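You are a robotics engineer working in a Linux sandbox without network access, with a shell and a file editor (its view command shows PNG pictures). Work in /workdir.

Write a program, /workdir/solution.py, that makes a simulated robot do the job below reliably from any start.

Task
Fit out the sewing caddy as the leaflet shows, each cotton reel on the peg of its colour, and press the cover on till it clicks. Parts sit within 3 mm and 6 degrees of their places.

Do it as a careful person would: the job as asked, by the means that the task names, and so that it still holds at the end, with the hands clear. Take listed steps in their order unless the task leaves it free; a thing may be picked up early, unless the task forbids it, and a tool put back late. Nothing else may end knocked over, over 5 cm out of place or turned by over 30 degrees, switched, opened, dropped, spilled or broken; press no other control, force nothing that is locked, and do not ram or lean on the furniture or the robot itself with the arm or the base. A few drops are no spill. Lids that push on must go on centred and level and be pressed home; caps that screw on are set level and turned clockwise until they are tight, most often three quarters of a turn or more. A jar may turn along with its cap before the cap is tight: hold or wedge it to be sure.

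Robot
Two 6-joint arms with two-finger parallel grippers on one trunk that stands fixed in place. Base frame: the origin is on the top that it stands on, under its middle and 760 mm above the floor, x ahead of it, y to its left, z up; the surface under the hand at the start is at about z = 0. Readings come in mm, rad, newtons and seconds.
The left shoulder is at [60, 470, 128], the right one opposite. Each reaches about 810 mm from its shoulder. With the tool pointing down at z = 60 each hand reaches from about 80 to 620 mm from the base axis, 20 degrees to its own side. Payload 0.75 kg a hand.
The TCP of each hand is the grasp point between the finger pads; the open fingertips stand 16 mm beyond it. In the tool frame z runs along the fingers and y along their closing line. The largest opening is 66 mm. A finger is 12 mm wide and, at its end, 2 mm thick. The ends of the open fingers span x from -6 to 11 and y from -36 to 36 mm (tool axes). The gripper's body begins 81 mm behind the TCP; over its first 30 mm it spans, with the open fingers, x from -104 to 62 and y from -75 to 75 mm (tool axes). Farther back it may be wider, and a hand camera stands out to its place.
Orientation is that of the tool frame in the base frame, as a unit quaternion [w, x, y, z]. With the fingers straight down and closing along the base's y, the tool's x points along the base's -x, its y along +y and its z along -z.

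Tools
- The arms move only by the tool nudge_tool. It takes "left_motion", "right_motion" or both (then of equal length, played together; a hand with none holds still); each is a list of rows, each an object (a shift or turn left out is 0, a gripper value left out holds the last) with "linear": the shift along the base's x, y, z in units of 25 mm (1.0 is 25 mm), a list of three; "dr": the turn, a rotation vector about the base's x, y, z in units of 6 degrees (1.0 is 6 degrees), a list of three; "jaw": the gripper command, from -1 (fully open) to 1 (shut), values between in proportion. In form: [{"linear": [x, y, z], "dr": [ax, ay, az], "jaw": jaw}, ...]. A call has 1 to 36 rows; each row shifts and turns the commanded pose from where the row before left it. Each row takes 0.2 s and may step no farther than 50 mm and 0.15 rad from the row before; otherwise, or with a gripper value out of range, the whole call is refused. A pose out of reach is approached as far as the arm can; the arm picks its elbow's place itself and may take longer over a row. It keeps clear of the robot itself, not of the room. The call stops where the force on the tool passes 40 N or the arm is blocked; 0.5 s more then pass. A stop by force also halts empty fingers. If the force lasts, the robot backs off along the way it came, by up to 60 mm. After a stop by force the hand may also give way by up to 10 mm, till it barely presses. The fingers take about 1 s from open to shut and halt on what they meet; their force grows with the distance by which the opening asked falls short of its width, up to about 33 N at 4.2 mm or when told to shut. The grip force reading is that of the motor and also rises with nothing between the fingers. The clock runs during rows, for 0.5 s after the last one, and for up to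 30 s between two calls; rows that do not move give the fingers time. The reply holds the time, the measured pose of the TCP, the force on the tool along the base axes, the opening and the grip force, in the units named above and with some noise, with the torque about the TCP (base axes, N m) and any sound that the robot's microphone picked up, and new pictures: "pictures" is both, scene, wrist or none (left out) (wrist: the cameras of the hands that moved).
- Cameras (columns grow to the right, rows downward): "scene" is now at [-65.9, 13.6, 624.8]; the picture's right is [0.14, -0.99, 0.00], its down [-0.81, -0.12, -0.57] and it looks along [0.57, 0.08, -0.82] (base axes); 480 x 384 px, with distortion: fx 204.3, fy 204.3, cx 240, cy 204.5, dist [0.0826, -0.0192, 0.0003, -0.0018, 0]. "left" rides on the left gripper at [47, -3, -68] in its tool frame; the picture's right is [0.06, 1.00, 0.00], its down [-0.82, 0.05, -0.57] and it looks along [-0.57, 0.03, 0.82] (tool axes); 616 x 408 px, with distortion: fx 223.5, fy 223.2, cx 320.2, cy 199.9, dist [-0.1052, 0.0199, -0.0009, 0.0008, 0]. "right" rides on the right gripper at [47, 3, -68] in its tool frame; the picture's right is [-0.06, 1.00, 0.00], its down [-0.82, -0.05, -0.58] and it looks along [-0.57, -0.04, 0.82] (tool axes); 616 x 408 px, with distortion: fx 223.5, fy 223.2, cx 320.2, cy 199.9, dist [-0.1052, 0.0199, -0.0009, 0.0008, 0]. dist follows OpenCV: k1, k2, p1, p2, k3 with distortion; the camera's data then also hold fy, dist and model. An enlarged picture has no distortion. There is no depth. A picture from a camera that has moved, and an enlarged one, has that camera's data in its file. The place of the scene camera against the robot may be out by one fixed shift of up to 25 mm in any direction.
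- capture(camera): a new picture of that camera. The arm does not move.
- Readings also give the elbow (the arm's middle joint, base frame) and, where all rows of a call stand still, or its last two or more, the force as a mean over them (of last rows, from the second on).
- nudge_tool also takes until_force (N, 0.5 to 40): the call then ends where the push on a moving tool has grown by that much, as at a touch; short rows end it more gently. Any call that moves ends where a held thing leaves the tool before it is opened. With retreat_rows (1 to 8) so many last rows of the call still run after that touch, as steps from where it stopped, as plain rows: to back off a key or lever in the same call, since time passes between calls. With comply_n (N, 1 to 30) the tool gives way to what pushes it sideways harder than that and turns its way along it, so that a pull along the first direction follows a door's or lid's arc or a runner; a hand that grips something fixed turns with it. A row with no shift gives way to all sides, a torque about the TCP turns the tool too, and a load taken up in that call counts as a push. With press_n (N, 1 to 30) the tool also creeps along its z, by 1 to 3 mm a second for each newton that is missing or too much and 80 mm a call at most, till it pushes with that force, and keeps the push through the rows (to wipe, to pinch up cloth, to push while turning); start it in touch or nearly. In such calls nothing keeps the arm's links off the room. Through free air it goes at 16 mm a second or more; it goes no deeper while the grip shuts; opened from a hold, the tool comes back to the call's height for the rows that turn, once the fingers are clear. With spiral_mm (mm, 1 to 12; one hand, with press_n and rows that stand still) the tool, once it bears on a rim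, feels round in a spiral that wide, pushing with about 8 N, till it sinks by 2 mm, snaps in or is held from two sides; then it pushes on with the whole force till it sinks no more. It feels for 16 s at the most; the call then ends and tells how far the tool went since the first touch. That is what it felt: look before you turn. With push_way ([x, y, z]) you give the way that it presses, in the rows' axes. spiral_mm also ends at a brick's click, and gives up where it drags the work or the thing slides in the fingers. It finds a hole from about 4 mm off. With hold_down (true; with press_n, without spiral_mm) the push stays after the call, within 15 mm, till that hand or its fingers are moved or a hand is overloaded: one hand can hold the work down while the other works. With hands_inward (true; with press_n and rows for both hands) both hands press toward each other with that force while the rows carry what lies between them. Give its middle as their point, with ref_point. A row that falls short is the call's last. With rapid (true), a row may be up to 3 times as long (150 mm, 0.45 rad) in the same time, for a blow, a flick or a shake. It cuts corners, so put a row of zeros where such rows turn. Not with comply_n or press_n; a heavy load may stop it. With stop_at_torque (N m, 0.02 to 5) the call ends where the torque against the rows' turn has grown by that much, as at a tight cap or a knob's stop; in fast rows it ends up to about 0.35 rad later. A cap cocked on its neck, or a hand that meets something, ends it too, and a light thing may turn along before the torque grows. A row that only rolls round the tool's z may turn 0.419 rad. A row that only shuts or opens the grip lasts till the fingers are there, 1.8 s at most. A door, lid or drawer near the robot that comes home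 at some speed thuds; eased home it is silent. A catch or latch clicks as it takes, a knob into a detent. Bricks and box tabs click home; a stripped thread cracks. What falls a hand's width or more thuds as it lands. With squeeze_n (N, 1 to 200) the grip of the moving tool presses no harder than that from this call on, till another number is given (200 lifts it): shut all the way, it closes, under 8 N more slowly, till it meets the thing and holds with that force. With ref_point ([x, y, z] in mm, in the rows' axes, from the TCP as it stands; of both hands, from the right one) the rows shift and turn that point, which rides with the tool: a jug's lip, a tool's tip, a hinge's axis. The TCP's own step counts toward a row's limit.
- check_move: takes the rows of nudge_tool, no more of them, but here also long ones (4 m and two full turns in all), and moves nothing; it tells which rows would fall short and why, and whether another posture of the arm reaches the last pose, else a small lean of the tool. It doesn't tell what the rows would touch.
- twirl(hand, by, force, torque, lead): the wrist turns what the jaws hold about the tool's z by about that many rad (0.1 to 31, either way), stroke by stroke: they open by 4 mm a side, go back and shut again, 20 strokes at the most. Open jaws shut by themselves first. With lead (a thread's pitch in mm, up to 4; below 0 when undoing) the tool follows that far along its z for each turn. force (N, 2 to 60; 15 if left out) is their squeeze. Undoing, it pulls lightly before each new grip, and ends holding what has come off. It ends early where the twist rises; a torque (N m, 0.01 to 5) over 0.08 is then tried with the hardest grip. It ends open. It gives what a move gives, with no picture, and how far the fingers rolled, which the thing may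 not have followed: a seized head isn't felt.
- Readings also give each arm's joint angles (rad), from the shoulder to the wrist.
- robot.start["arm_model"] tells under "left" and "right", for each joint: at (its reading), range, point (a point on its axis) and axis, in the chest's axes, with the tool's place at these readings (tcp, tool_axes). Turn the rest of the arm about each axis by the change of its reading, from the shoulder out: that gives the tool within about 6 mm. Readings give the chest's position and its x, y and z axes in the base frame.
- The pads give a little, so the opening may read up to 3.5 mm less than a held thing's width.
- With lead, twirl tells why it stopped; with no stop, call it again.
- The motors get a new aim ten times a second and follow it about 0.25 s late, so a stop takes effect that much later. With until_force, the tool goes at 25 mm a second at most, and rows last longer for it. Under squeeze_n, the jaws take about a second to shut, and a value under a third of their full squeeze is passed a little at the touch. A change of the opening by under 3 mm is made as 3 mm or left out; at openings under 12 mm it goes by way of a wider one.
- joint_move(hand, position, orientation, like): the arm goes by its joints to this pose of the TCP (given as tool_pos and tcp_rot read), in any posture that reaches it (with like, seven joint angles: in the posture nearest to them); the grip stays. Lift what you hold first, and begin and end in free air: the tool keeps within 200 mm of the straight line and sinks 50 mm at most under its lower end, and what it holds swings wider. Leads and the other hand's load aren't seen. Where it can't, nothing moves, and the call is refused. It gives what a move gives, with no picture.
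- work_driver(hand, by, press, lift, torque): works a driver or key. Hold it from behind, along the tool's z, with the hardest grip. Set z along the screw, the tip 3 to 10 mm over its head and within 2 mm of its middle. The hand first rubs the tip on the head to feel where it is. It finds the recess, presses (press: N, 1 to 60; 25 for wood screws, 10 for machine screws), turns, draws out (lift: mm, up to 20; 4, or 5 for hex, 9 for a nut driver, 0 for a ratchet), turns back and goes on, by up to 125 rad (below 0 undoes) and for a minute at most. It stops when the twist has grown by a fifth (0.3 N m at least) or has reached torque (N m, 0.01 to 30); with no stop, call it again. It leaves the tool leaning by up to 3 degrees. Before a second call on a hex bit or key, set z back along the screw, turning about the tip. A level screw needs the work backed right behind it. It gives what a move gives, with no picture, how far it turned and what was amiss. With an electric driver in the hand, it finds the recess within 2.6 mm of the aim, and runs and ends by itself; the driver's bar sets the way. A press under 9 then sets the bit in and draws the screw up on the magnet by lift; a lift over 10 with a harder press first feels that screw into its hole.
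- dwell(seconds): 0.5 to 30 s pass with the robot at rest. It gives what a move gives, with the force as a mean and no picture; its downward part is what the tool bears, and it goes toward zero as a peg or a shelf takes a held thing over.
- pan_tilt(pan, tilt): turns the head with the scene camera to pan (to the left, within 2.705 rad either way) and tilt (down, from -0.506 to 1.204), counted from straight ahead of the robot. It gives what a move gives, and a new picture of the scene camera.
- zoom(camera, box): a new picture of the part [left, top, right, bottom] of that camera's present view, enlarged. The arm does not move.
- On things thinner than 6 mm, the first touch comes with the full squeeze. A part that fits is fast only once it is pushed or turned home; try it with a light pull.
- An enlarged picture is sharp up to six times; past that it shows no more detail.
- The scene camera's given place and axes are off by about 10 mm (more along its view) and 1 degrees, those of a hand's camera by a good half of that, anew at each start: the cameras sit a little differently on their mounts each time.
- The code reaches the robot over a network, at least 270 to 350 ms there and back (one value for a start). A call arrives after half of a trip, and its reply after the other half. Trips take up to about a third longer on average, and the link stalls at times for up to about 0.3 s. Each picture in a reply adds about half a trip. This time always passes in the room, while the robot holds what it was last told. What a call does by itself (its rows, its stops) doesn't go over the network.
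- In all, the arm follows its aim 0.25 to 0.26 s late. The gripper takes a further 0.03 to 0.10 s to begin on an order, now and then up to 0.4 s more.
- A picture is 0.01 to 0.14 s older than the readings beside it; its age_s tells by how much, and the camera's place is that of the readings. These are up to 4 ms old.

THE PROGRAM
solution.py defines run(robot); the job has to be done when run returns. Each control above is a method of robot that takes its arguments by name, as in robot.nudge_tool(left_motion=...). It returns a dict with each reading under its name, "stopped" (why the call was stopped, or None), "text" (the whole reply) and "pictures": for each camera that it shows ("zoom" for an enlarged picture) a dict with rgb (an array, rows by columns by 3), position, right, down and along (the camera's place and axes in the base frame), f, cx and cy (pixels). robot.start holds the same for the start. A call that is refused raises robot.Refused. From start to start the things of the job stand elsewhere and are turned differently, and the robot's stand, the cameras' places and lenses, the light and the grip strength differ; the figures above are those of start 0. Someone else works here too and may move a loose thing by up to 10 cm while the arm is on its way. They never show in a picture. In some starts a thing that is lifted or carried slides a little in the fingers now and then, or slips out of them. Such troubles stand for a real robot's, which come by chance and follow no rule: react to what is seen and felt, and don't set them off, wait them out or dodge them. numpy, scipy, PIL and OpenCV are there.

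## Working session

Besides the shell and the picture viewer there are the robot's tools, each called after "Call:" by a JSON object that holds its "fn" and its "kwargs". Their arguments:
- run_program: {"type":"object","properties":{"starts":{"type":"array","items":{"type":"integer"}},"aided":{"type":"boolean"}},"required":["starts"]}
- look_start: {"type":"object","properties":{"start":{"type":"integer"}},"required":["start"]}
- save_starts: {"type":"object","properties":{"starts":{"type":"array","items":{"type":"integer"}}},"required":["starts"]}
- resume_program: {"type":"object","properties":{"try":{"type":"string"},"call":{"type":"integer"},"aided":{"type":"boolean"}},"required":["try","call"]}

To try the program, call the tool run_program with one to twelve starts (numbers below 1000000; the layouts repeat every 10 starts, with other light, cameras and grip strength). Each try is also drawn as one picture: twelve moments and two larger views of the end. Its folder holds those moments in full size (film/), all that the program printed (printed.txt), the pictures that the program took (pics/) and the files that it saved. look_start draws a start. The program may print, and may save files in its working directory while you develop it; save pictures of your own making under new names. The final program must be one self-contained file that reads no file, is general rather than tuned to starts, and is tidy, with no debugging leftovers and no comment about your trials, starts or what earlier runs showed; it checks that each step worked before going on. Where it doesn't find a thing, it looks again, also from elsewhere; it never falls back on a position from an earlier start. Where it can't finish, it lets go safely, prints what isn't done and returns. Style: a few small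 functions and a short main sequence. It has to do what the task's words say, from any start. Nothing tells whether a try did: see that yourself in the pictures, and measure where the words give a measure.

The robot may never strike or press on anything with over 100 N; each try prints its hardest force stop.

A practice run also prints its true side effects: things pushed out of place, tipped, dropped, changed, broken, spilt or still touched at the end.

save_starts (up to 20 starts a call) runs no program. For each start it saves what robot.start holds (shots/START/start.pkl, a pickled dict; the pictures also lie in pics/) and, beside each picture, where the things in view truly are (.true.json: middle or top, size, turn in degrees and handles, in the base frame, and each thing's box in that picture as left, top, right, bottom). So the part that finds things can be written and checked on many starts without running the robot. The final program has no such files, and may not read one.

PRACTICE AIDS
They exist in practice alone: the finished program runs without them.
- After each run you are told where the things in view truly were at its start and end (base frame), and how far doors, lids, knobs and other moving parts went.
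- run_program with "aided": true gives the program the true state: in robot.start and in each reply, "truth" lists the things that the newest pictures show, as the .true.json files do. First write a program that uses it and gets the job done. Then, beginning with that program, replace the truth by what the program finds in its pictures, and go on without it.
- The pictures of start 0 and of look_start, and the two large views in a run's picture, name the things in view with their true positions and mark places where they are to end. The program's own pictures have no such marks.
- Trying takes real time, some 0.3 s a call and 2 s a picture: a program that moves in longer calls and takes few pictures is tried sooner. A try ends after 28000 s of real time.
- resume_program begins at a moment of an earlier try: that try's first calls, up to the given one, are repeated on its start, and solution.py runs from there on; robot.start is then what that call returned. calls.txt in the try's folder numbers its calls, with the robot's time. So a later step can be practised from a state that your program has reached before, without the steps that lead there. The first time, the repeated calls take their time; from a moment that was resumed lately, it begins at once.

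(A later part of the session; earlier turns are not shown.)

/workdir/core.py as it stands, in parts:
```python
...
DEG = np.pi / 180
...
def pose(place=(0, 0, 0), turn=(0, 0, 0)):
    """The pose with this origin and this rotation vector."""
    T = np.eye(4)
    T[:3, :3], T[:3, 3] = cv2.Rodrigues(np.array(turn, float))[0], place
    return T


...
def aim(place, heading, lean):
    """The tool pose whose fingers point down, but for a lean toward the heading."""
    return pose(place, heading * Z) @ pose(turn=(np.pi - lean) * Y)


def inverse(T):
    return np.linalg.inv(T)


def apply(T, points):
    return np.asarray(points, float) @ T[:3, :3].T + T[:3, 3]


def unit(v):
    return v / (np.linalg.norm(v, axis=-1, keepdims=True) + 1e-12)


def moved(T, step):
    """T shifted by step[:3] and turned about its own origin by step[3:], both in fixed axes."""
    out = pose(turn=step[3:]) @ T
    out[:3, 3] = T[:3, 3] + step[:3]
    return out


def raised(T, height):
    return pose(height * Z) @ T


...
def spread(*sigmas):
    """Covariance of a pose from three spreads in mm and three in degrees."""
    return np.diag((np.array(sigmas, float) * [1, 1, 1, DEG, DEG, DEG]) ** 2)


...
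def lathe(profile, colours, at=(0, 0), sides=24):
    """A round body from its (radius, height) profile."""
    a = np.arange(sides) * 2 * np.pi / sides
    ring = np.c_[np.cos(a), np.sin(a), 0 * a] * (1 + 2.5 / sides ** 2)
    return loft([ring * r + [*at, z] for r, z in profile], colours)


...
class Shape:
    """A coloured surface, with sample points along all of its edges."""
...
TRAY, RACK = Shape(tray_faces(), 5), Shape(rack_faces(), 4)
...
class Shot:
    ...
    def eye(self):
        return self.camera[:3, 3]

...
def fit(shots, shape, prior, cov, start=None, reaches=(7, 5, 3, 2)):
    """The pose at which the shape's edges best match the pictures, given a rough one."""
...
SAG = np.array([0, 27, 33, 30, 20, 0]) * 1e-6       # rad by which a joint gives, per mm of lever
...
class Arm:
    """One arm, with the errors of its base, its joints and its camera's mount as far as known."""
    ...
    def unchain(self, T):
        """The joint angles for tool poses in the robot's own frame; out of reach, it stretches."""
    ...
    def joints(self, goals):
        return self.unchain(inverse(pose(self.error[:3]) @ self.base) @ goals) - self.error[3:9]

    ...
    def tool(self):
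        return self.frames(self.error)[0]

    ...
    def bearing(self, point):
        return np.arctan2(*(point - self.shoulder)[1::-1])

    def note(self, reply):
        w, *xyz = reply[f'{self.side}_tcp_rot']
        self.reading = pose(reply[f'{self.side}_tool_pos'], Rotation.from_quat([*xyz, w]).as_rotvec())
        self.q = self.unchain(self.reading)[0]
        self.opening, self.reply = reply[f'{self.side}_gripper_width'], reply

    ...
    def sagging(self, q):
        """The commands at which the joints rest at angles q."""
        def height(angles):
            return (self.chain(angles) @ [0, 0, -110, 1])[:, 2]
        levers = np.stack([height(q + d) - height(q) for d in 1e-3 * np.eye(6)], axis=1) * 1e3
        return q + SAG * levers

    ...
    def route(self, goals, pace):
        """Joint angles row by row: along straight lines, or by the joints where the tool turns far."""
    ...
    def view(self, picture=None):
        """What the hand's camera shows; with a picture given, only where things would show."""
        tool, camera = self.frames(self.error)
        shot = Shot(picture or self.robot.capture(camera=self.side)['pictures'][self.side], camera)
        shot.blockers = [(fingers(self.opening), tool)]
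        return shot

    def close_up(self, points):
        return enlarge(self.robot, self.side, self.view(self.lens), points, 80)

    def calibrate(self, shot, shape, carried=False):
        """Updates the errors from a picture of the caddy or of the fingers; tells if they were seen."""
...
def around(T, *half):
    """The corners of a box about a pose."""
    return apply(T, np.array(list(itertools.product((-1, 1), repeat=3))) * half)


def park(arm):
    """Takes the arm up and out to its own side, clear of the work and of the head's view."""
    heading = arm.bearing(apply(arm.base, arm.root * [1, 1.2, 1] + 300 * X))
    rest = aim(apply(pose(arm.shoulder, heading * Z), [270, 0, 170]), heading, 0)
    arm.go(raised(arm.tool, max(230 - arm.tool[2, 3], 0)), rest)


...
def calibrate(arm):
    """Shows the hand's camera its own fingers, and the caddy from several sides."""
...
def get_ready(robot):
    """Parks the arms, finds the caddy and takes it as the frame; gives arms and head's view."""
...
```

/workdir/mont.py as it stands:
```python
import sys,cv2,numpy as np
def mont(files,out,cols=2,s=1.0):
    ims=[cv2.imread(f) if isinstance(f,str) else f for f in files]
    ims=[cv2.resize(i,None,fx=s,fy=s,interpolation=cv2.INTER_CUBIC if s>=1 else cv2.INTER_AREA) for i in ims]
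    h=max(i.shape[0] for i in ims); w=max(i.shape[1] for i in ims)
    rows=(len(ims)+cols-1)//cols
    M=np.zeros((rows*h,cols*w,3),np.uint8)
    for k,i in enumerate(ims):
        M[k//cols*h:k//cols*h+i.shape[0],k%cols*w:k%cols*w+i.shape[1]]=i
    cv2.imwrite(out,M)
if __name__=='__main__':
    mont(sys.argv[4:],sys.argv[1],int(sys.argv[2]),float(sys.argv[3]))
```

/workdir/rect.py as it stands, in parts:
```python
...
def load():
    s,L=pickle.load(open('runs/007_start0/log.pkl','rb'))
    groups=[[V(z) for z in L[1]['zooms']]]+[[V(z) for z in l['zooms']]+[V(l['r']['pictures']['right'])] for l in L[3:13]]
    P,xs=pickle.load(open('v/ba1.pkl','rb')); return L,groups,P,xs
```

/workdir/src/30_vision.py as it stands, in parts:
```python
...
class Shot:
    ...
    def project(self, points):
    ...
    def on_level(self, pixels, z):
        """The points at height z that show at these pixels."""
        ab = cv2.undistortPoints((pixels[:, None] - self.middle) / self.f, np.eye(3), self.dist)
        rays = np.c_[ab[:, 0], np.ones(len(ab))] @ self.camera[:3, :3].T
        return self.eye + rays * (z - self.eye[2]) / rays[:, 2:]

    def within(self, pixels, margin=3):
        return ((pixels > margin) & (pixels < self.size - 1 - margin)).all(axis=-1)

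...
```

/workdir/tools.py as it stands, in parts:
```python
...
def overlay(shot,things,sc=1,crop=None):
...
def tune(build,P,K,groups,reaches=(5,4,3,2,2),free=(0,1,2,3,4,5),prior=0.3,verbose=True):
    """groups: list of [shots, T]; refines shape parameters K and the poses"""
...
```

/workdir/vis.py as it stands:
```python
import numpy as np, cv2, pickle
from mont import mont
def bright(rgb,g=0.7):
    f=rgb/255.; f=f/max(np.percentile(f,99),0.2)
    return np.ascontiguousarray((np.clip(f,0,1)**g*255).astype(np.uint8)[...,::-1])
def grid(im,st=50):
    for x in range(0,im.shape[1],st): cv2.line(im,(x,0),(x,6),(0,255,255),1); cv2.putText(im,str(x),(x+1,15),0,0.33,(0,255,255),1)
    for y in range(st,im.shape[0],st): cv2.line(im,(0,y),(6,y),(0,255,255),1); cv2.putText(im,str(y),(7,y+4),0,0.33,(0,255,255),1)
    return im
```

View /workdir/v/a.png

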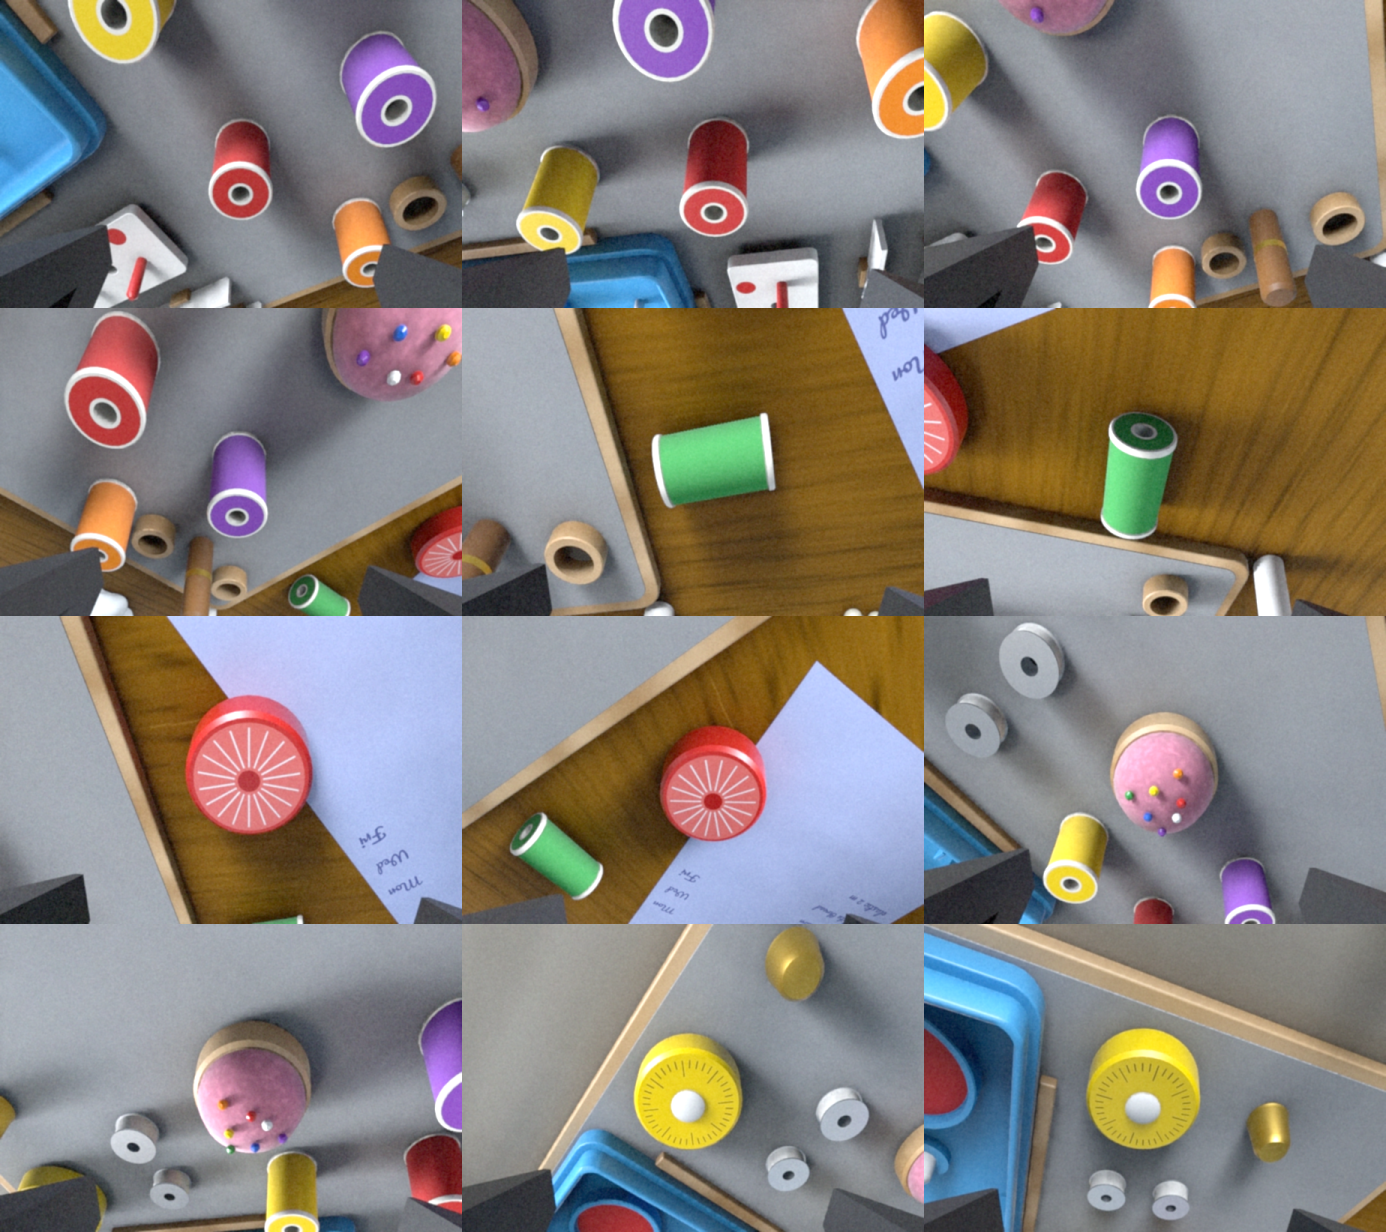

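View /workdir/v/b.png

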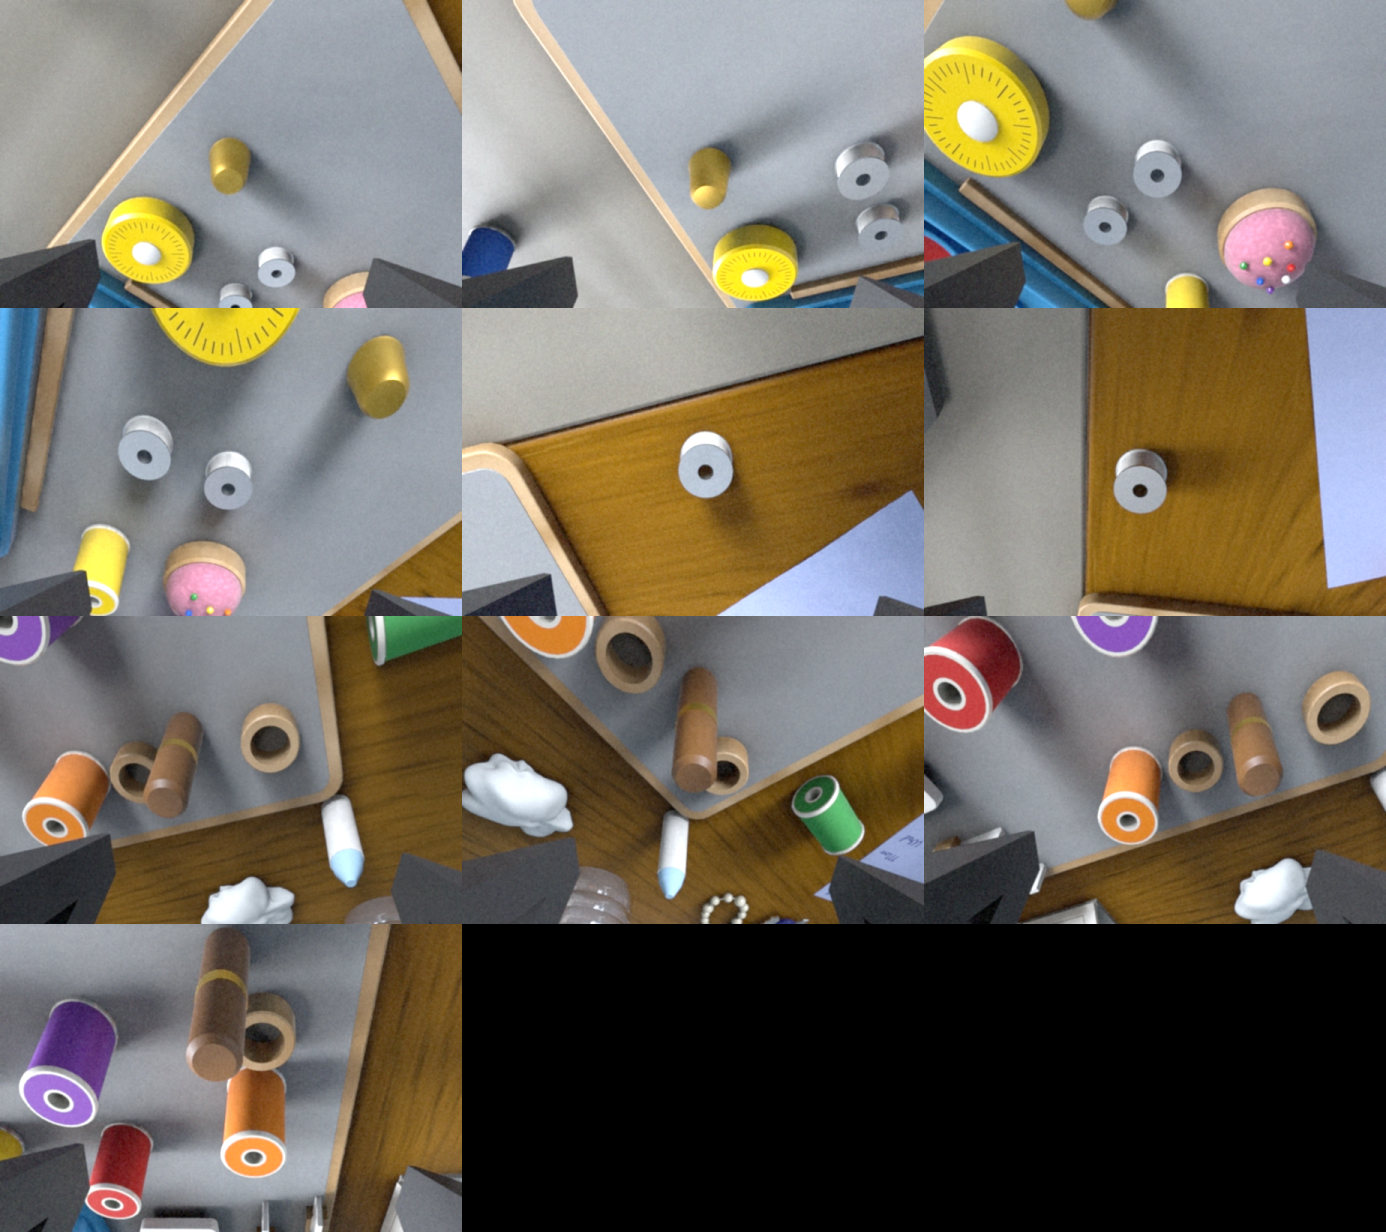

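```bash
cd /workdir && cat > t9.py <<'E'
from tools import *
S=pickle.load(open('runs/010_start0/log.pkl','rb')); shots=[sh for i,p,sh in S['parts']]
O=np.array([312.2,15,0])
def reel(c): return lambda P: Shape(lathe([(0,P['h']-6),(P['b'],P['h']-6),(P['b'],P['h']),(P['l0'],P['h']),(P['l1'],P['h']),(P['r'],P['h']),(P['r'],P['h']-P['f']),(P['t'],P['h']-P['f']),(P['t'],P['f']),(P['r'],P['f']),(P['r'],0),(0,0)],f'none none white {c} white white none {c} white white none'),3)
def disc(c): return lambda P: Shape(lathe([(0,P['h']),(P['r']-P['c'],P['h']),(P['r'],P['h']-P['c']),(P['r'],0),(0,0)],f'{c} {c} {c} {c}',sides=32),3)
def cushion(P): return Shape(lathe([(P['d']*np.sin(a),P['b']+(P['h']-P['b'])*np.cos(a)) for a in np.linspace(0,np.pi/2,7)]+[(P['r'],P['b']),(P['r'],0),(0,0)],'pink '*6+'wood wood wood',sides=32),3)
def thimble(P): return Shape(lathe([(0,P['h']),(P['r0'],P['h']),(P['r1'],P['h']-P['c']),(P['r'],0),(0,0)],'brass '*4),3)
def bobbin(P): return Shape(lathe([(0,P['h']),(P['b'],P['h']),(P['r'],P['h']),(P['r'],P['h']-P['f']),(P['t'],P['h']-P['f']),(P['t'],P['f']),(P['r'],P['f']),(P['r'],0),(0,0)],'dark any any none none any any none'),3)
def chalk(P): return Shape(lathe([(0,P['h']),(P['r0'],P['h']),(P['r'],P['c']),(P['r'],0),(0,0)],'sky sky white white'),3)
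def case(P): return Shape(lathe([(0,P['h']),(P['r']-1.5,P['h']),(P['r'],P['h']-1.5),(P['r'],P['b1']),(P['r'],P['b0']),(P['r'],1),(P['r']-1,0),(0,0)],'brown brown brown brass brown brown brown'),3)
def tri(pairs):
    A=np.zeros((3,3));b=np.zeros(3)
    for k,u in pairs:
        sh=shots[k]; d=unit(sh.on_level(np.array([u])/.75,0)[0]-sh.eye); M=np.eye(3)-np.outer(d,d); A+=M; b+=M@sh.eye
    return np.linalg.solve(A,b)
print('case top',tri([(18,(167,800-616)),(19,(693-462,777-616)),(20,(1262-924,778-616)),(21,(216,1060-924))]))
print('chalk top',tri([(18,(350,883-616)),(19,(669-462,895-616))]),'foot',tri([(18,(338,805-616)),(19,(676-462,817-616))]))
ct=tri([(18,(167,800-616)),(19,(693-462,777-616)),(20,(1262-924,778-616)),(21,(216,1060-924))]); kt=tri([(18,(350,883-616)),(19,(669-462,895-616))])
jobs=[('red',reel('red'),dict(h=40,b=3.6,l0=5.2,l1=11.3,r=12.5,f=2.2,t=12),[(442,192,9.4)]),('purple',reel('purple'),dict(h=40,b=3.6,l0=5.2,l1=11.3,r=12.5,f=2.2,t=12),[(442,252,9.4)]),
('wheel',disc('red'),dict(h=16,r=23,c=1.5),[(391,382,0)]),('tape',disc('yellow'),dict(h=16,r=23,c=1.5),[(245,192,9.4)]),('cushion',cushion,dict(h=30,b=11,d=22,r=23),[(366,247,9.4)]),
('thimble',thimble,dict(h=22,r0=4.5,r1=7.3,c=2.5,r=9),[(245,252,9.4)]),('bobbin',bobbin,dict(h=12,b=3,r=10,f=1,t=9),[(235,412,0),(306,228,9.4)]),
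('chalk',chalk,dict(h=kt[2],r0=1.5,r=6.5,c=kt[2]-12),[(*(kt+O)[:2],0)]),('case',case,dict(h=ct[2]-9.4,r=7,b0=22,b1=25),[(*(ct+O)[:2],9.4)])]
ims=[]
for name,build,P,places in jobs:
    G=[]
    for p in places:
        T=pose(np.array(p)-O); use=[s for s in shots if s.within(s.project(around(raised(T,15),15,15,15))).all() and np.linalg.norm(s.eye-T[:3,3])<230]
        for s in use:
            G.append([[s],fit([s],build(P),T,spread(1.5,1.5,.3,.01,.01,.01),reaches=(12,8,5,3)).pose]); G[-1][1][2,3]=p[2]
        G0=G
    print(name,len(G)); K=[k for k in P if not (name=='bobbin' and k in 'ft')]
    tune(build,P,K,G,reaches=(8,5,4,3),free=(0,1),verbose=False,prior=1)
    print('   xy',np.array([g[1][:2,3]+O[:2] for g in G])[:8].round(1).tolist())
    for s,T in G[:2] if name!='purple' else []:
        u=s[0].project(apply(T,[0,0,P['h']/2])); ims.append(overlay(s[0],[(build(P),T)],1.3,(u[0]-100,u[1]-100,u[0]+100,u[1]+100)) if 0 else cv2.getRectSubPix(overlay(s[0],[(build(P),T)],1.3),(260,260),tuple(u*1.3)))
mont(ims,'v/a.png',6,1)
E
python t9.py
```

```text
case top [184.98 264.05  62.72]
chalk top [244.67 320.83  56.48] foot [246.11 322.81  -3.29]
red 3

 {'h': 39.43, 'b': 3.51, 'l0': 4.89, 'l1': 11.07, 'r': 12.3, 'f': 2.47, 't': 11.92}
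   xy [[440.2, 192.7], [441.1, 192.1], [439.6, 192.8]]
purple 4

 {'h': 39.34, 'b': 3.54, 'l0': 4.84, 'l1': 11.09, 'r': 12.25, 'f': 2.43, 't': 11.96}
   xy [[440.2, 252.7], [439.6, 252.5], [439.0, 251.6], [440.9, 253.1]]
wheel 2

 {'h': 15.49, 'r': 23.02, 'c': 2.01}
   xy [[387.1, 381.9], [386.9, 381.7]]
tape 3

 {'h': 15.58, 'r': 23.09, 'c': 2.22}
   xy [[244.2, 190.8], [243.3, 191.5], [243.4, 191.4]]
cushion 3

 {'h': 31.74, 'b': 14.19, 'd': 20.99, 'r': 22.9}
   xy [[363.9, 246.8], [364.7, 246.3], [364.3, 246.4]]
thimble 3

 {'h': 21.0, 'r0': 5.35, 'r1': 7.49, 'c': 3.49, 'r': 9.35}
   xy [[242.3, 250.8], [242.7, 252.0], [244.3, 251.4]]
bobbin 7

 {'h': 11.02, 'b': 2.91, 'r': 10.16}
   xy [[233.1, 409.4], [232.8, 410.4], [305.6, 228.1], [304.8, 227.2], [304.8, 227.1], [303.8, 227.9], [302.8, 227.2]]
chalk 1

 {'h': 53.08, 'r0': 2.18, 'r': 7.82, 'c': 38.5}
   xy [[561.4, 336.4]]
case 4

 {'h': 54.55, 'r': 7.48, 'b0': 24.37, 'b1': 28.64}
   xy [[497.2, 278.4], [496.4, 278.9], [496.0, 278.2], [496.8, 279.1]]
```

View /workdir/v/a.png

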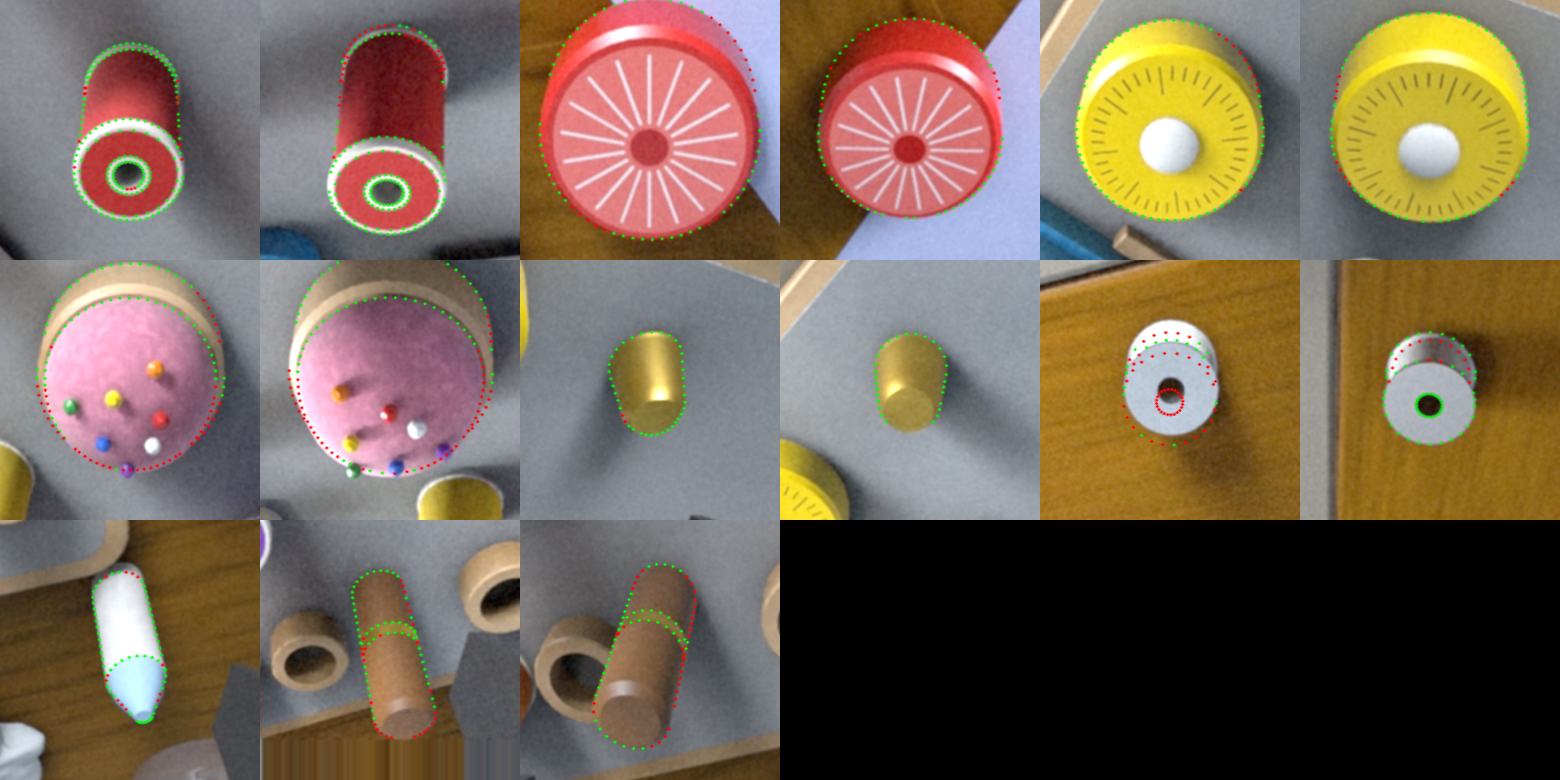

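```bash
cd /workdir && cat > hooks.py <<'E'
import core, pickle, numpy as np
from core import *
np.set_printoptions(precision=2,suppress=True,linewidth=190)
U=np.array([1,1,1,DEG,DEG,DEG]); MOVES=[]
_go=Arm.go
def go(self,*goals,**k):
    q0=self.q; path=self.route(goals,k.get('pace',32)); r=_go(self,*goals,**k)
    MOVES.append(dict(side=self.side,q0=q0,path=path,q=self.q,cmd=self.unchain(self.command)[0],stop=r,force=self.reply[self.side+'_force'],opening=self.opening)); return r
Arm.go=go
E
cat > solution.py <<'E'
import sys; sys.path.insert(0,'/workdir')
from hooks import *
def run(robot):
    (left,right),head=get_ready(robot); S={'head':head,'grip':[],'leaf':[]}
    right.go(aim((-30,-150,250),80*DEG,65*DEG))
    for yaw,op in ((0,66),(-90,66),(-180,66),(-135,66),(-90,20),(0,20)):
        left.go(aim((-10,110,130),yaw*DEG,0),opening=op); left.go(left.tool); right.note(left.reply)
        S['grip'].append((right.close_up(around(left.tool@pose(-90*Z),100,100,110)),left.tool,left.opening,left.q))
    park(right); rng=np.random.default_rng(0)
    left.go(raised(left.tool,60),opening=66)
    for p,h,l in (((150,120,200),-30,20),((150,0,200),-60,35),((60,0,200),-10,35)):
        left.go(aim(p,h*DEG,l*DEG)); left.calibrate(left.view(),TRAY); S['leaf'].append(left.view())
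    for a in (left,right):
        for k in range(14):
            while 1:
                p=np.array([rng.uniform(-150,230),rng.uniform(-100,350) if a is left else rng.uniform(-300,0),125]); G=aim(p,a.bearing(p)+rng.uniform(-1,1),rng.uniform(0,.6))
                if 330<np.linalg.norm(apply(G,-200*Z)-a.shoulder)<575 and a.joints(G)[0,4]>.4: break
            a.go(raised(G,70)); a.go(raised(G,15),pace=15); a.go(raised(G,5),pace=4); a.go(G,pace=4)
            for m in range(2): a.go(moved(a.tool,np.r_[rng.normal(0,2,3),0,0,0]))
            w=apply(a.tool,-200*Z); a.go(pose(w,np.r_[rng.normal(0,.005,2),0])@pose(-w)@a.tool)
            a.go(raised(G,70))
        park(a)
    S['moves']=MOVES
    pickle.dump(S,open('log.pkl','wb'))
E
```

```text
(no output)
```

Call:
{"fn": "run_program", "kwargs": {"starts": [3,14]}}

```text
start 3: the program ran to its end; ended at 598 s after 284 calls; force stops 0; side effects: none; picture: runs/011_start3/film.png
truly, at the start (base frame, mm): reel rack middle [408.0, 15.0, 35.0], turned -90.0 degrees; red cotton reel middle [392.0, 192.0, 29.0], turned -90.0 degrees; orange cotton reel middle [539.0, 234.0, 12.0], turned 97.0 degrees; yellow cotton reel middle [325.0, 192.0, 29.0], turned -90.0 degrees; green cotton reel middle [421.0, 318.0, 29.0], turned 86.0 degrees; blue cotton reel middle [193.0, 421.0, 20.0], turned 156.0 degrees; purple cotton reel middle [392.0, 252.0, 29.0], turned -90.0 degrees; long divider middle [460.0, 15.0, 27.0], turned -90.0 degrees; short divider middle [490.0, 90.0, 27.0], turned -90.0 degrees; short divider middle [490.0, -60.0, 27.0], turned -90.0 degrees; needle wheel middle [77.0, 181.0, 9.0], turned -176.0 degrees; tape measure middle [195.0, 192.0, 18.0], turned -90.0 degrees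; pin cushion middle [325.0, 252.0, 25.0], turned -90.0 degrees; brass thimble middle [226.0, 241.0, 20.0], turned 109.0 degrees; white bobbin middle [333.0, 428.0, 6.0], turned 124.0 degrees; white bobbin middle [152.0, 249.0, 10.0], turned 84.0 degrees
truly, at the end (base frame, mm): reel rack middle [408.0, 15.0, 35.0], turned -90.0 degrees; red cotton reel middle [392.0, 192.0, 29.0], turned -90.0 degrees; orange cotton reel middle [539.0, 234.0, 12.0], turned 97.0 degrees; yellow cotton reel middle [325.0, 192.0, 29.0], turned -90.0 degrees; green cotton reel middle [421.0, 318.0, 29.0], turned 86.0 degrees; blue cotton reel middle [193.0, 421.0, 20.0], turned 156.0 degrees; purple cotton reel middle [392.0, 252.0, 29.0], turned -90.0 degrees; long divider middle [460.0, 15.0, 27.0], turned -90.0 degrees; short divider middle [490.0, 90.0, 27.0], turned -90.0 degrees; short divider middle [490.0, -60.0, 27.0], turned -90.0 degrees; needle wheel middle [77.0, 181.0, 9.0], turned -176.0 degrees; tape measure middle [195.0, 192.0, 18.0], turned -90.0 degrees; pin cushion middle [325.0, 252.0, 25.0], turned -90.0 degrees; brass thimble middle [226.0, 241.0, 20.0], turned 109.0 degrees; white bobbin middle [333.0, 428.0, 6.0], turned 124.0 degrees; white bobbin middle [152.0, 249.0, 10.0], turned 84.0 degrees
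tray 0.9254901960784314 708 [280.43  20.47  -4.18  -0.01   0.01   0.02]
   cal left 0.61 88 [-0.38  9.49  2.61  0.44  0.18 -0.12]
   cal left 0.78 415 [-19.41   7.19  -2.95   1.89   1.85  -0.43]
   cal left 0.64 92 [ 0.02 -0.01  0.02  0.1  -0.01 -0.05]
   cal left 0.74 498 [-0.45  2.04 -1.71  0.63 -0.05 -0.11]
   cal left 0.88 561 [-1.27  0.64 -0.2   0.15  0.01  0.11]
   cal left 0.77 490 [ 0.62 -0.06  0.24 -0.02 -0.12  0.11]
   cal right 0.58 84 [ 0.56 -5.21  4.75 -0.08 -0.33  0.4 ]
   cal right 0.83 463 [-8.36 -2.98  0.64 -0.27 -2.95  0.84]
   cal right 0.60 86 [ 0.03  0.04  0.01 -0.01  0.01  0.07]
   cal right 0.77 517 [-0.24  0.22 -1.12  0.12 -0.1  -0.07]
   cal right 0.87 585 [-0.06  0.27  1.09 -0.31 -0.28  0.13]
   cal right 0.77 504 [-0.74 -0.97 -1.16 -0.01  0.04  0.05]

start 14: the program ran to its end; ended at 603 s after 284 calls; force stops 0; side effects: none; picture: runs/011_start14/film.png
truly, at the start (base frame, mm): reel rack middle [458.0, 15.0, 35.0], turned -90.0 degrees; red cotton reel middle [442.0, 192.0, 29.0], turned -90.0 degrees; orange cotton reel middle [540.0, 187.0, 29.0], turned 139.0 degrees; yellow cotton reel middle [375.0, 192.0, 29.0], turned -90.0 degrees; green cotton reel middle [482.0, 369.0, 12.0], turned 4.0 degrees; blue cotton reel middle [119.0, 167.0, 20.0], turned -22.0 degrees; purple cotton reel middle [442.0, 252.0, 29.0], turned -90.0 degrees; long divider middle [510.0, 15.0, 27.0], turned -90.0 degrees; short divider middle [540.0, 90.0, 27.0], turned -90.0 degrees; short divider middle [540.0, -60.0, 27.0], turned -90.0 degrees; needle wheel middle [219.0, 442.0, 9.0], turned -12.0 degrees; tape measure middle [217.0, 201.0, 18.0], turned -175.0 degrees; pin cushion middle [375.0, 252.0, 25.0], turned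 -90.0 degrees; brass thimble middle [310.0, 229.0, 20.0], turned 70.0 degrees; white bobbin middle [245.0, 356.0, 6.0], turned 141.0 degrees; white bobbin middle [304.0, 263.0, 15.0], turned 1.0 degrees
truly, at the end (base frame, mm): reel rack middle [458.0, 15.0, 35.0], turned -90.0 degrees; red cotton reel middle [442.0, 192.0, 29.0], turned -90.0 degrees; orange cotton reel middle [540.0, 187.0, 29.0], turned 139.0 degrees; yellow cotton reel middle [375.0, 192.0, 29.0], turned -90.0 degrees; green cotton reel middle [482.0, 369.0, 12.0], turned 4.0 degrees; blue cotton reel middle [119.0, 167.0, 20.0], turned -22.0 degrees; purple cotton reel middle [442.0, 252.0, 29.0], turned -90.0 degrees; long divider middle [510.0, 15.0, 27.0], turned -90.0 degrees; short divider middle [540.0, 90.0, 27.0], turned -90.0 degrees; short divider middle [540.0, -60.0, 27.0], turned -90.0 degrees; needle wheel middle [219.0, 442.0, 9.0], turned -12.0 degrees; tape measure middle [217.0, 201.0, 18.0], turned -175.0 degrees; pin cushion middle [375.0, 252.0, 25.0], turned -90.0 degrees; brass thimble middle [310.0, 229.0, 20.0], turned 70.0 degrees; white bobbin middle [245.0, 356.0, 6.0], turned 141.0 degrees; white bobbin middle [304.0, 263.0, 15.0], turned 1.0 degrees
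tray 0.8856041131105399 689 [317.75  14.75  22.39  -0.     0.    -0.01]
   cal left 0.62 90 [ 5.36  4.25  1.06 -0.09  0.02  0.42]
   cal left 0.65 348 [-12.39  -5.43   4.18  -1.75   1.92   1.91]
   cal left 0.65 94 [ 0.    0.01  0.01  0.15 -0.01 -0.01]
   cal left 0.59 405 [ 0.33  0.51 -1.68  0.44 -0.22 -0.08]
   cal left 0.71 493 [ 0.55 -0.04  0.1   0.38 -0.2   0.29]
   cal left 0.57 361 [ 0.5   0.94  0.11 -0.03 -0.32  0.15]
   cal right 0.63 91 [ 1.94  3.85 -4.76  0.02  0.15  0.24]
   cal right 0.83 465 [-19.27   7.55   5.47   2.53   2.91   2.13]
   cal right 0.67 96 [ 0.02  0.04 -0.03 -0.13  0.04  0.09]
   cal right 0.76 504 [ 0.49 -0.06 -1.43 -0.07 -0.25 -0.41]
   cal right 0.93 637 [ 0.49  1.69  0.61 -0.31 -0.34  0.12]
   cal right 0.78 537 [-0.85 -0.46 -0.42  0.07  0.11  0.1 ]
   cal left 0.60 49 [-0.57  0.89 -0.16  0.03  0.   -0.06]
   cal left 0.98 64 [ 0.09 -1.29  0.76 -0.08 -0.06 -0.04]
```

```bash
cd /workdir && cat > t10.py <<'E'
from tools import *
class R: pass
st,_=pickle.load(open('runs/008_start0/log.pkl','rb')); r=R(); r.start=st; a=Arm(r,'left',np.eye(4))
for run in sys.argv[1:]:
  M=pickle.load(open(run+'/log.pkl','rb'))['moves']
  for h in ('left','right'):
    D=[m for m in M if m['side']==h and not m['stop']]; rows=[]
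    for m in D:
        path=m['path']; lead=list(itertools.accumulate(np.diff(path,axis=0),initial=np.zeros(6),func=lambda l,s:np.clip(l+s/.001,-1,1)))[-1]
        q=path[-1:]; lev=(a.sagging(q)-q)[0]/np.maximum(SAG,1e-9)
        rows.append((path[-1]-m['q'],lead,lev,path[-1]-path[0],path[-1]-path[-2]))
    E,L,V,DQ,W=map(np.array,zip(*rows)); E=E*1e3; print(run,h)
    for j in range(6):
        s=''
        for lo,hi in ((.001,.006),(.006,.03),(.03,9)):
            for sg in (1,-1):
                m=(abs(DQ[:,j])>lo)&(abs(DQ[:,j])<=hi)&(L[:,j]*sg>.9)
                s+='%5.1f±%3.1f(%2d) '%(E[m,j].mean(),E[m,j].std(),m.sum()) if m.sum() else ' '*14
        m=abs(L[:,j])<.3; m2=abs(L[:,j])>.9; c=np.linalg.lstsq(np.c_[np.ones(len(E)),V[:,j]/100,L[:,j]][m2],E[m2,j],rcond=None)[0]
        print(' ',j,s,'hold %4.1f±%3.1f'%(E[m,j].mean(),E[m,j].std()),c,'lev %d..%d'%(V[:,j].min(),V[:,j].max()))
E
python t10.py runs/011_start3 runs/011_start14 2>&1 | grep -v Warn; python -c "
from tools import *
S=pickle.load(open('runs/011_start3/log.pkl','rb')); ims=[]
for sh,T,op,q in S['grip']:
    im=bright(sh.rgb,.5); v=inverse(T)[:3,:3]@(T[:3,3]-sh.eye); ax=Y if abs(v[0])>abs(v[1]) else X
    for z in range(-200,21,20):
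        for u in range(-120,121,20):
            p=sh.project(apply(T,u*ax+z*Z)); cv2.circle(im,tuple(np.round(p).astype(int)),2 if u%100==0 or z%100==0 else 1,(0,255,255) if u>=0 else (255,255,0),-1)
    ims.append(im[:,108:508])
mont(ims,'v/a.png',3,1.25)"
```

```text
  print(' ',j,s,'hold %4.1f±%3.1f'%(E[m,j].mean(),E[m,j].std()),c,'lev %d..%d'%(V[:,j].min(),V[:,j].max()))
  ret = ret.dtype.type(ret / rcount)
  ret = _var(a, axis=axis, dtype=dtype, out=out, ddof=ddof,
  arrmean = um.true_divide(arrmean, div, out=arrmean,
  ret = ret.dtype.type(ret / rcount)
runs/011_start3 left
  0   1.9±1.7(36)   1.3±1.2(16)   3.7±1.4(15)   1.8±2.3( 5)   0.1±2.6(13)   1.3±2.8(12)  hold  0.2±0.7 [1.66 0.   0.29] lev 0..0
  1  -6.4±2.4(16)  -1.4±2.8(17)  -6.6±2.2(12)  -3.1±4.8(12)  -6.4±3.2(20)  -2.9±3.8(24)  hold  0.2±0.7 [ 3.17  1.86 -1.85] lev -561..-270
  2   0.7±2.9( 6)   2.8±2.3( 6)   2.9±4.6(33)   5.9±3.0(10)   2.6±5.7(29)   6.5±4.9(28)  hold  0.0±1.5 [ 0.8  -1.12 -1.61] lev -346..-278
  3   0.5±1.9(31)   1.9±3.0(20)   0.6±2.9(15)   1.8±3.3(10)  -1.1±2.1(14)   1.7±2.6(14)  hold  1.3±1.3 [ 1.12  5.01 -1.06] lev -44..31
  4  -2.7±4.2(11)  -2.9±3.9(13)  -7.2±3.4(12)  -3.6±3.4(18)  -6.1±3.7(26)  -2.9±4.3(41)  hold -0.7±2.4 [-3.56  6.13 -1.4 ] lev -47..4
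  5   1.0±3.3(19)   2.1±2.9(21)   0.9±3.7(20)   3.8±1.4(11)   0.6±2.9(19)   3.3±3.6(21)  hold  0.2±1.5 [ 1.89  0.   -1.13] lev 0..0
runs/011_start3 right
  0  -1.6±1.4(23)  -0.3±1.4(24)  -1.6±2.3( 7)   0.7±0.8(10)  -2.2±2.3(12)   2.1±1.7(10)  hold  0.1±0.6 [-0.66  0.   -1.13] lev 0..0
  1  -6.6±1.9(22)  -1.6±1.5(13)  -7.2±2.2(13)  -5.5±2.5(11)  -6.9±2.7(15)  -1.2±3.0(22)  hold -0.1±0.7 [ 1.25  1.33 -2.2 ] lev -521..-269
  2  -4.1±3.0( 7)   2.4±1.7( 5)  -2.6±2.7(34)   0.4±3.1( 8)  -2.2±1.9(27)   0.3±4.7(24)  hold  0.3±1.2 [-10.05  -2.89  -1.57] lev -354..-289
  3  -2.9±2.0(14)  -0.7±3.2(23)  -4.1±3.2(10)   0.0±2.7(18)  -2.4±2.6(11)   1.1±2.8(16)  hold -0.5±1.6 [-1.35  3.52 -1.61] lev -39..37
  4  -0.0±4.0(11)   1.8±4.2(16)   0.6±2.2( 6)   0.9±3.5(33)  -1.6±3.4(22)   2.3±3.1(30)  hold -4.8±0.0 [ 1.35  4.93 -1.31] lev -48..0
  5  -2.6±3.2(28)   0.4±1.8(21)  -3.1±3.1(14)   1.4±3.4( 9)  -2.8±4.1(20)   0.8±3.0(21)  hold  0.9±1.3 [-0.99  0.   -1.71] lev 0..0
runs/011_start14 left
  0  -1.9±1.8( 6)  -2.3±1.3(44)  -2.7±1.9(11)  -2.5±2.0(13)  -4.0±3.0(14)  -2.5±3.0(11)  hold -0.2±0.6 [-2.75  0.   -0.39] lev 0..0
  1  -4.8±2.7(16)  -0.6±2.9(16)  -4.9±4.6(17)  -4.3±4.3(12)  -4.7±3.5(20)  -0.0±5.6(24)  hold -0.3±1.8 [10.03  3.06 -1.41] lev -590..-269
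  2  -4.4±4.5( 9)  -2.4±5.3( 5)  -0.3±3.9(34)  -1.1±5.1(11)  -0.6±4.7(26)   0.5±7.3(26)  hold  0.3±1.5 [-14.25  -4.36  -0.2 ] lev -350..-284
  3  -2.1±2.5(21)   1.0±3.5(27)  -1.2±4.0(10)   2.1±4.1(13)   0.3±4.7(14)   1.1±2.4(13)  hold -0.9±1.5 [ 0.06 13.06 -1.71] lev -39..32
  4  -4.2±2.6( 9)   0.3±2.3(17)  -4.6±3.5(11)  -0.4±3.6(21)  -5.3±4.5(27)  -1.7±4.3(38)  hold -1.3±3.0 [-1.33  7.79 -2.07] lev -49..0
  5  -4.8±5.5(17)   1.4±3.0(28)  -4.3±3.4(16)   0.6±3.0( 8)  -4.2±3.7(18)  -0.4±3.5(26)  hold  0.1±1.4 [-1.92  0.   -2.43] lev 0..0
runs/011_start14 right
  0  -0.0±1.6(18)  -0.9±1.3(25)  -0.1±2.2( 6)  -0.6±1.8( 8)  -1.1±4.3(12)   0.7±2.5(10)  hold -0.1±0.5 [-0.43  0.    0.02] lev 0..0
  1  -5.9±3.3(19)  -2.2±1.9(14)  -4.5±5.1(13)  -8.0±2.3(12)  -7.5±3.8(16)  -4.2±5.4(25)  hold -0.3±0.9 [ 5.87  2.42 -0.61] lev -540..-270
  2  -1.9±2.6( 6)   4.6±6.3( 3)  -1.1±3.9(29)  -0.1±5.3(10)  -0.0±5.4(32)   1.1±8.9(24)  hold  0.1±2.8 [-52.43 -16.72  -0.93] lev -348..-292
  3  -0.9±2.2(20)   1.3±2.6(24)  -1.9±2.7(13)   0.9±2.3(11)  -2.2±2.7(11)   0.6±3.8(16)  hold -0.3±1.2 [ 0.47  6.17 -1.51] lev -49..27
  4  -0.3±4.9(12)   0.1±3.3(13)   2.2±2.9( 4)   1.2±4.4(30)  -2.0±5.4(22)  -0.1±4.0(36)  hold  nan±nan [ 2.28 13.55 -0.92] lev -44..0
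  5  -2.5±3.4(29)   2.0±3.0(21)  -3.2±3.0(11)   1.7±2.9(10)  -2.1±4.0(22)   2.2±3.4(19)  hold -2.4±1.1 [-0.15  0.   -2.3 ] lev 0..0
```

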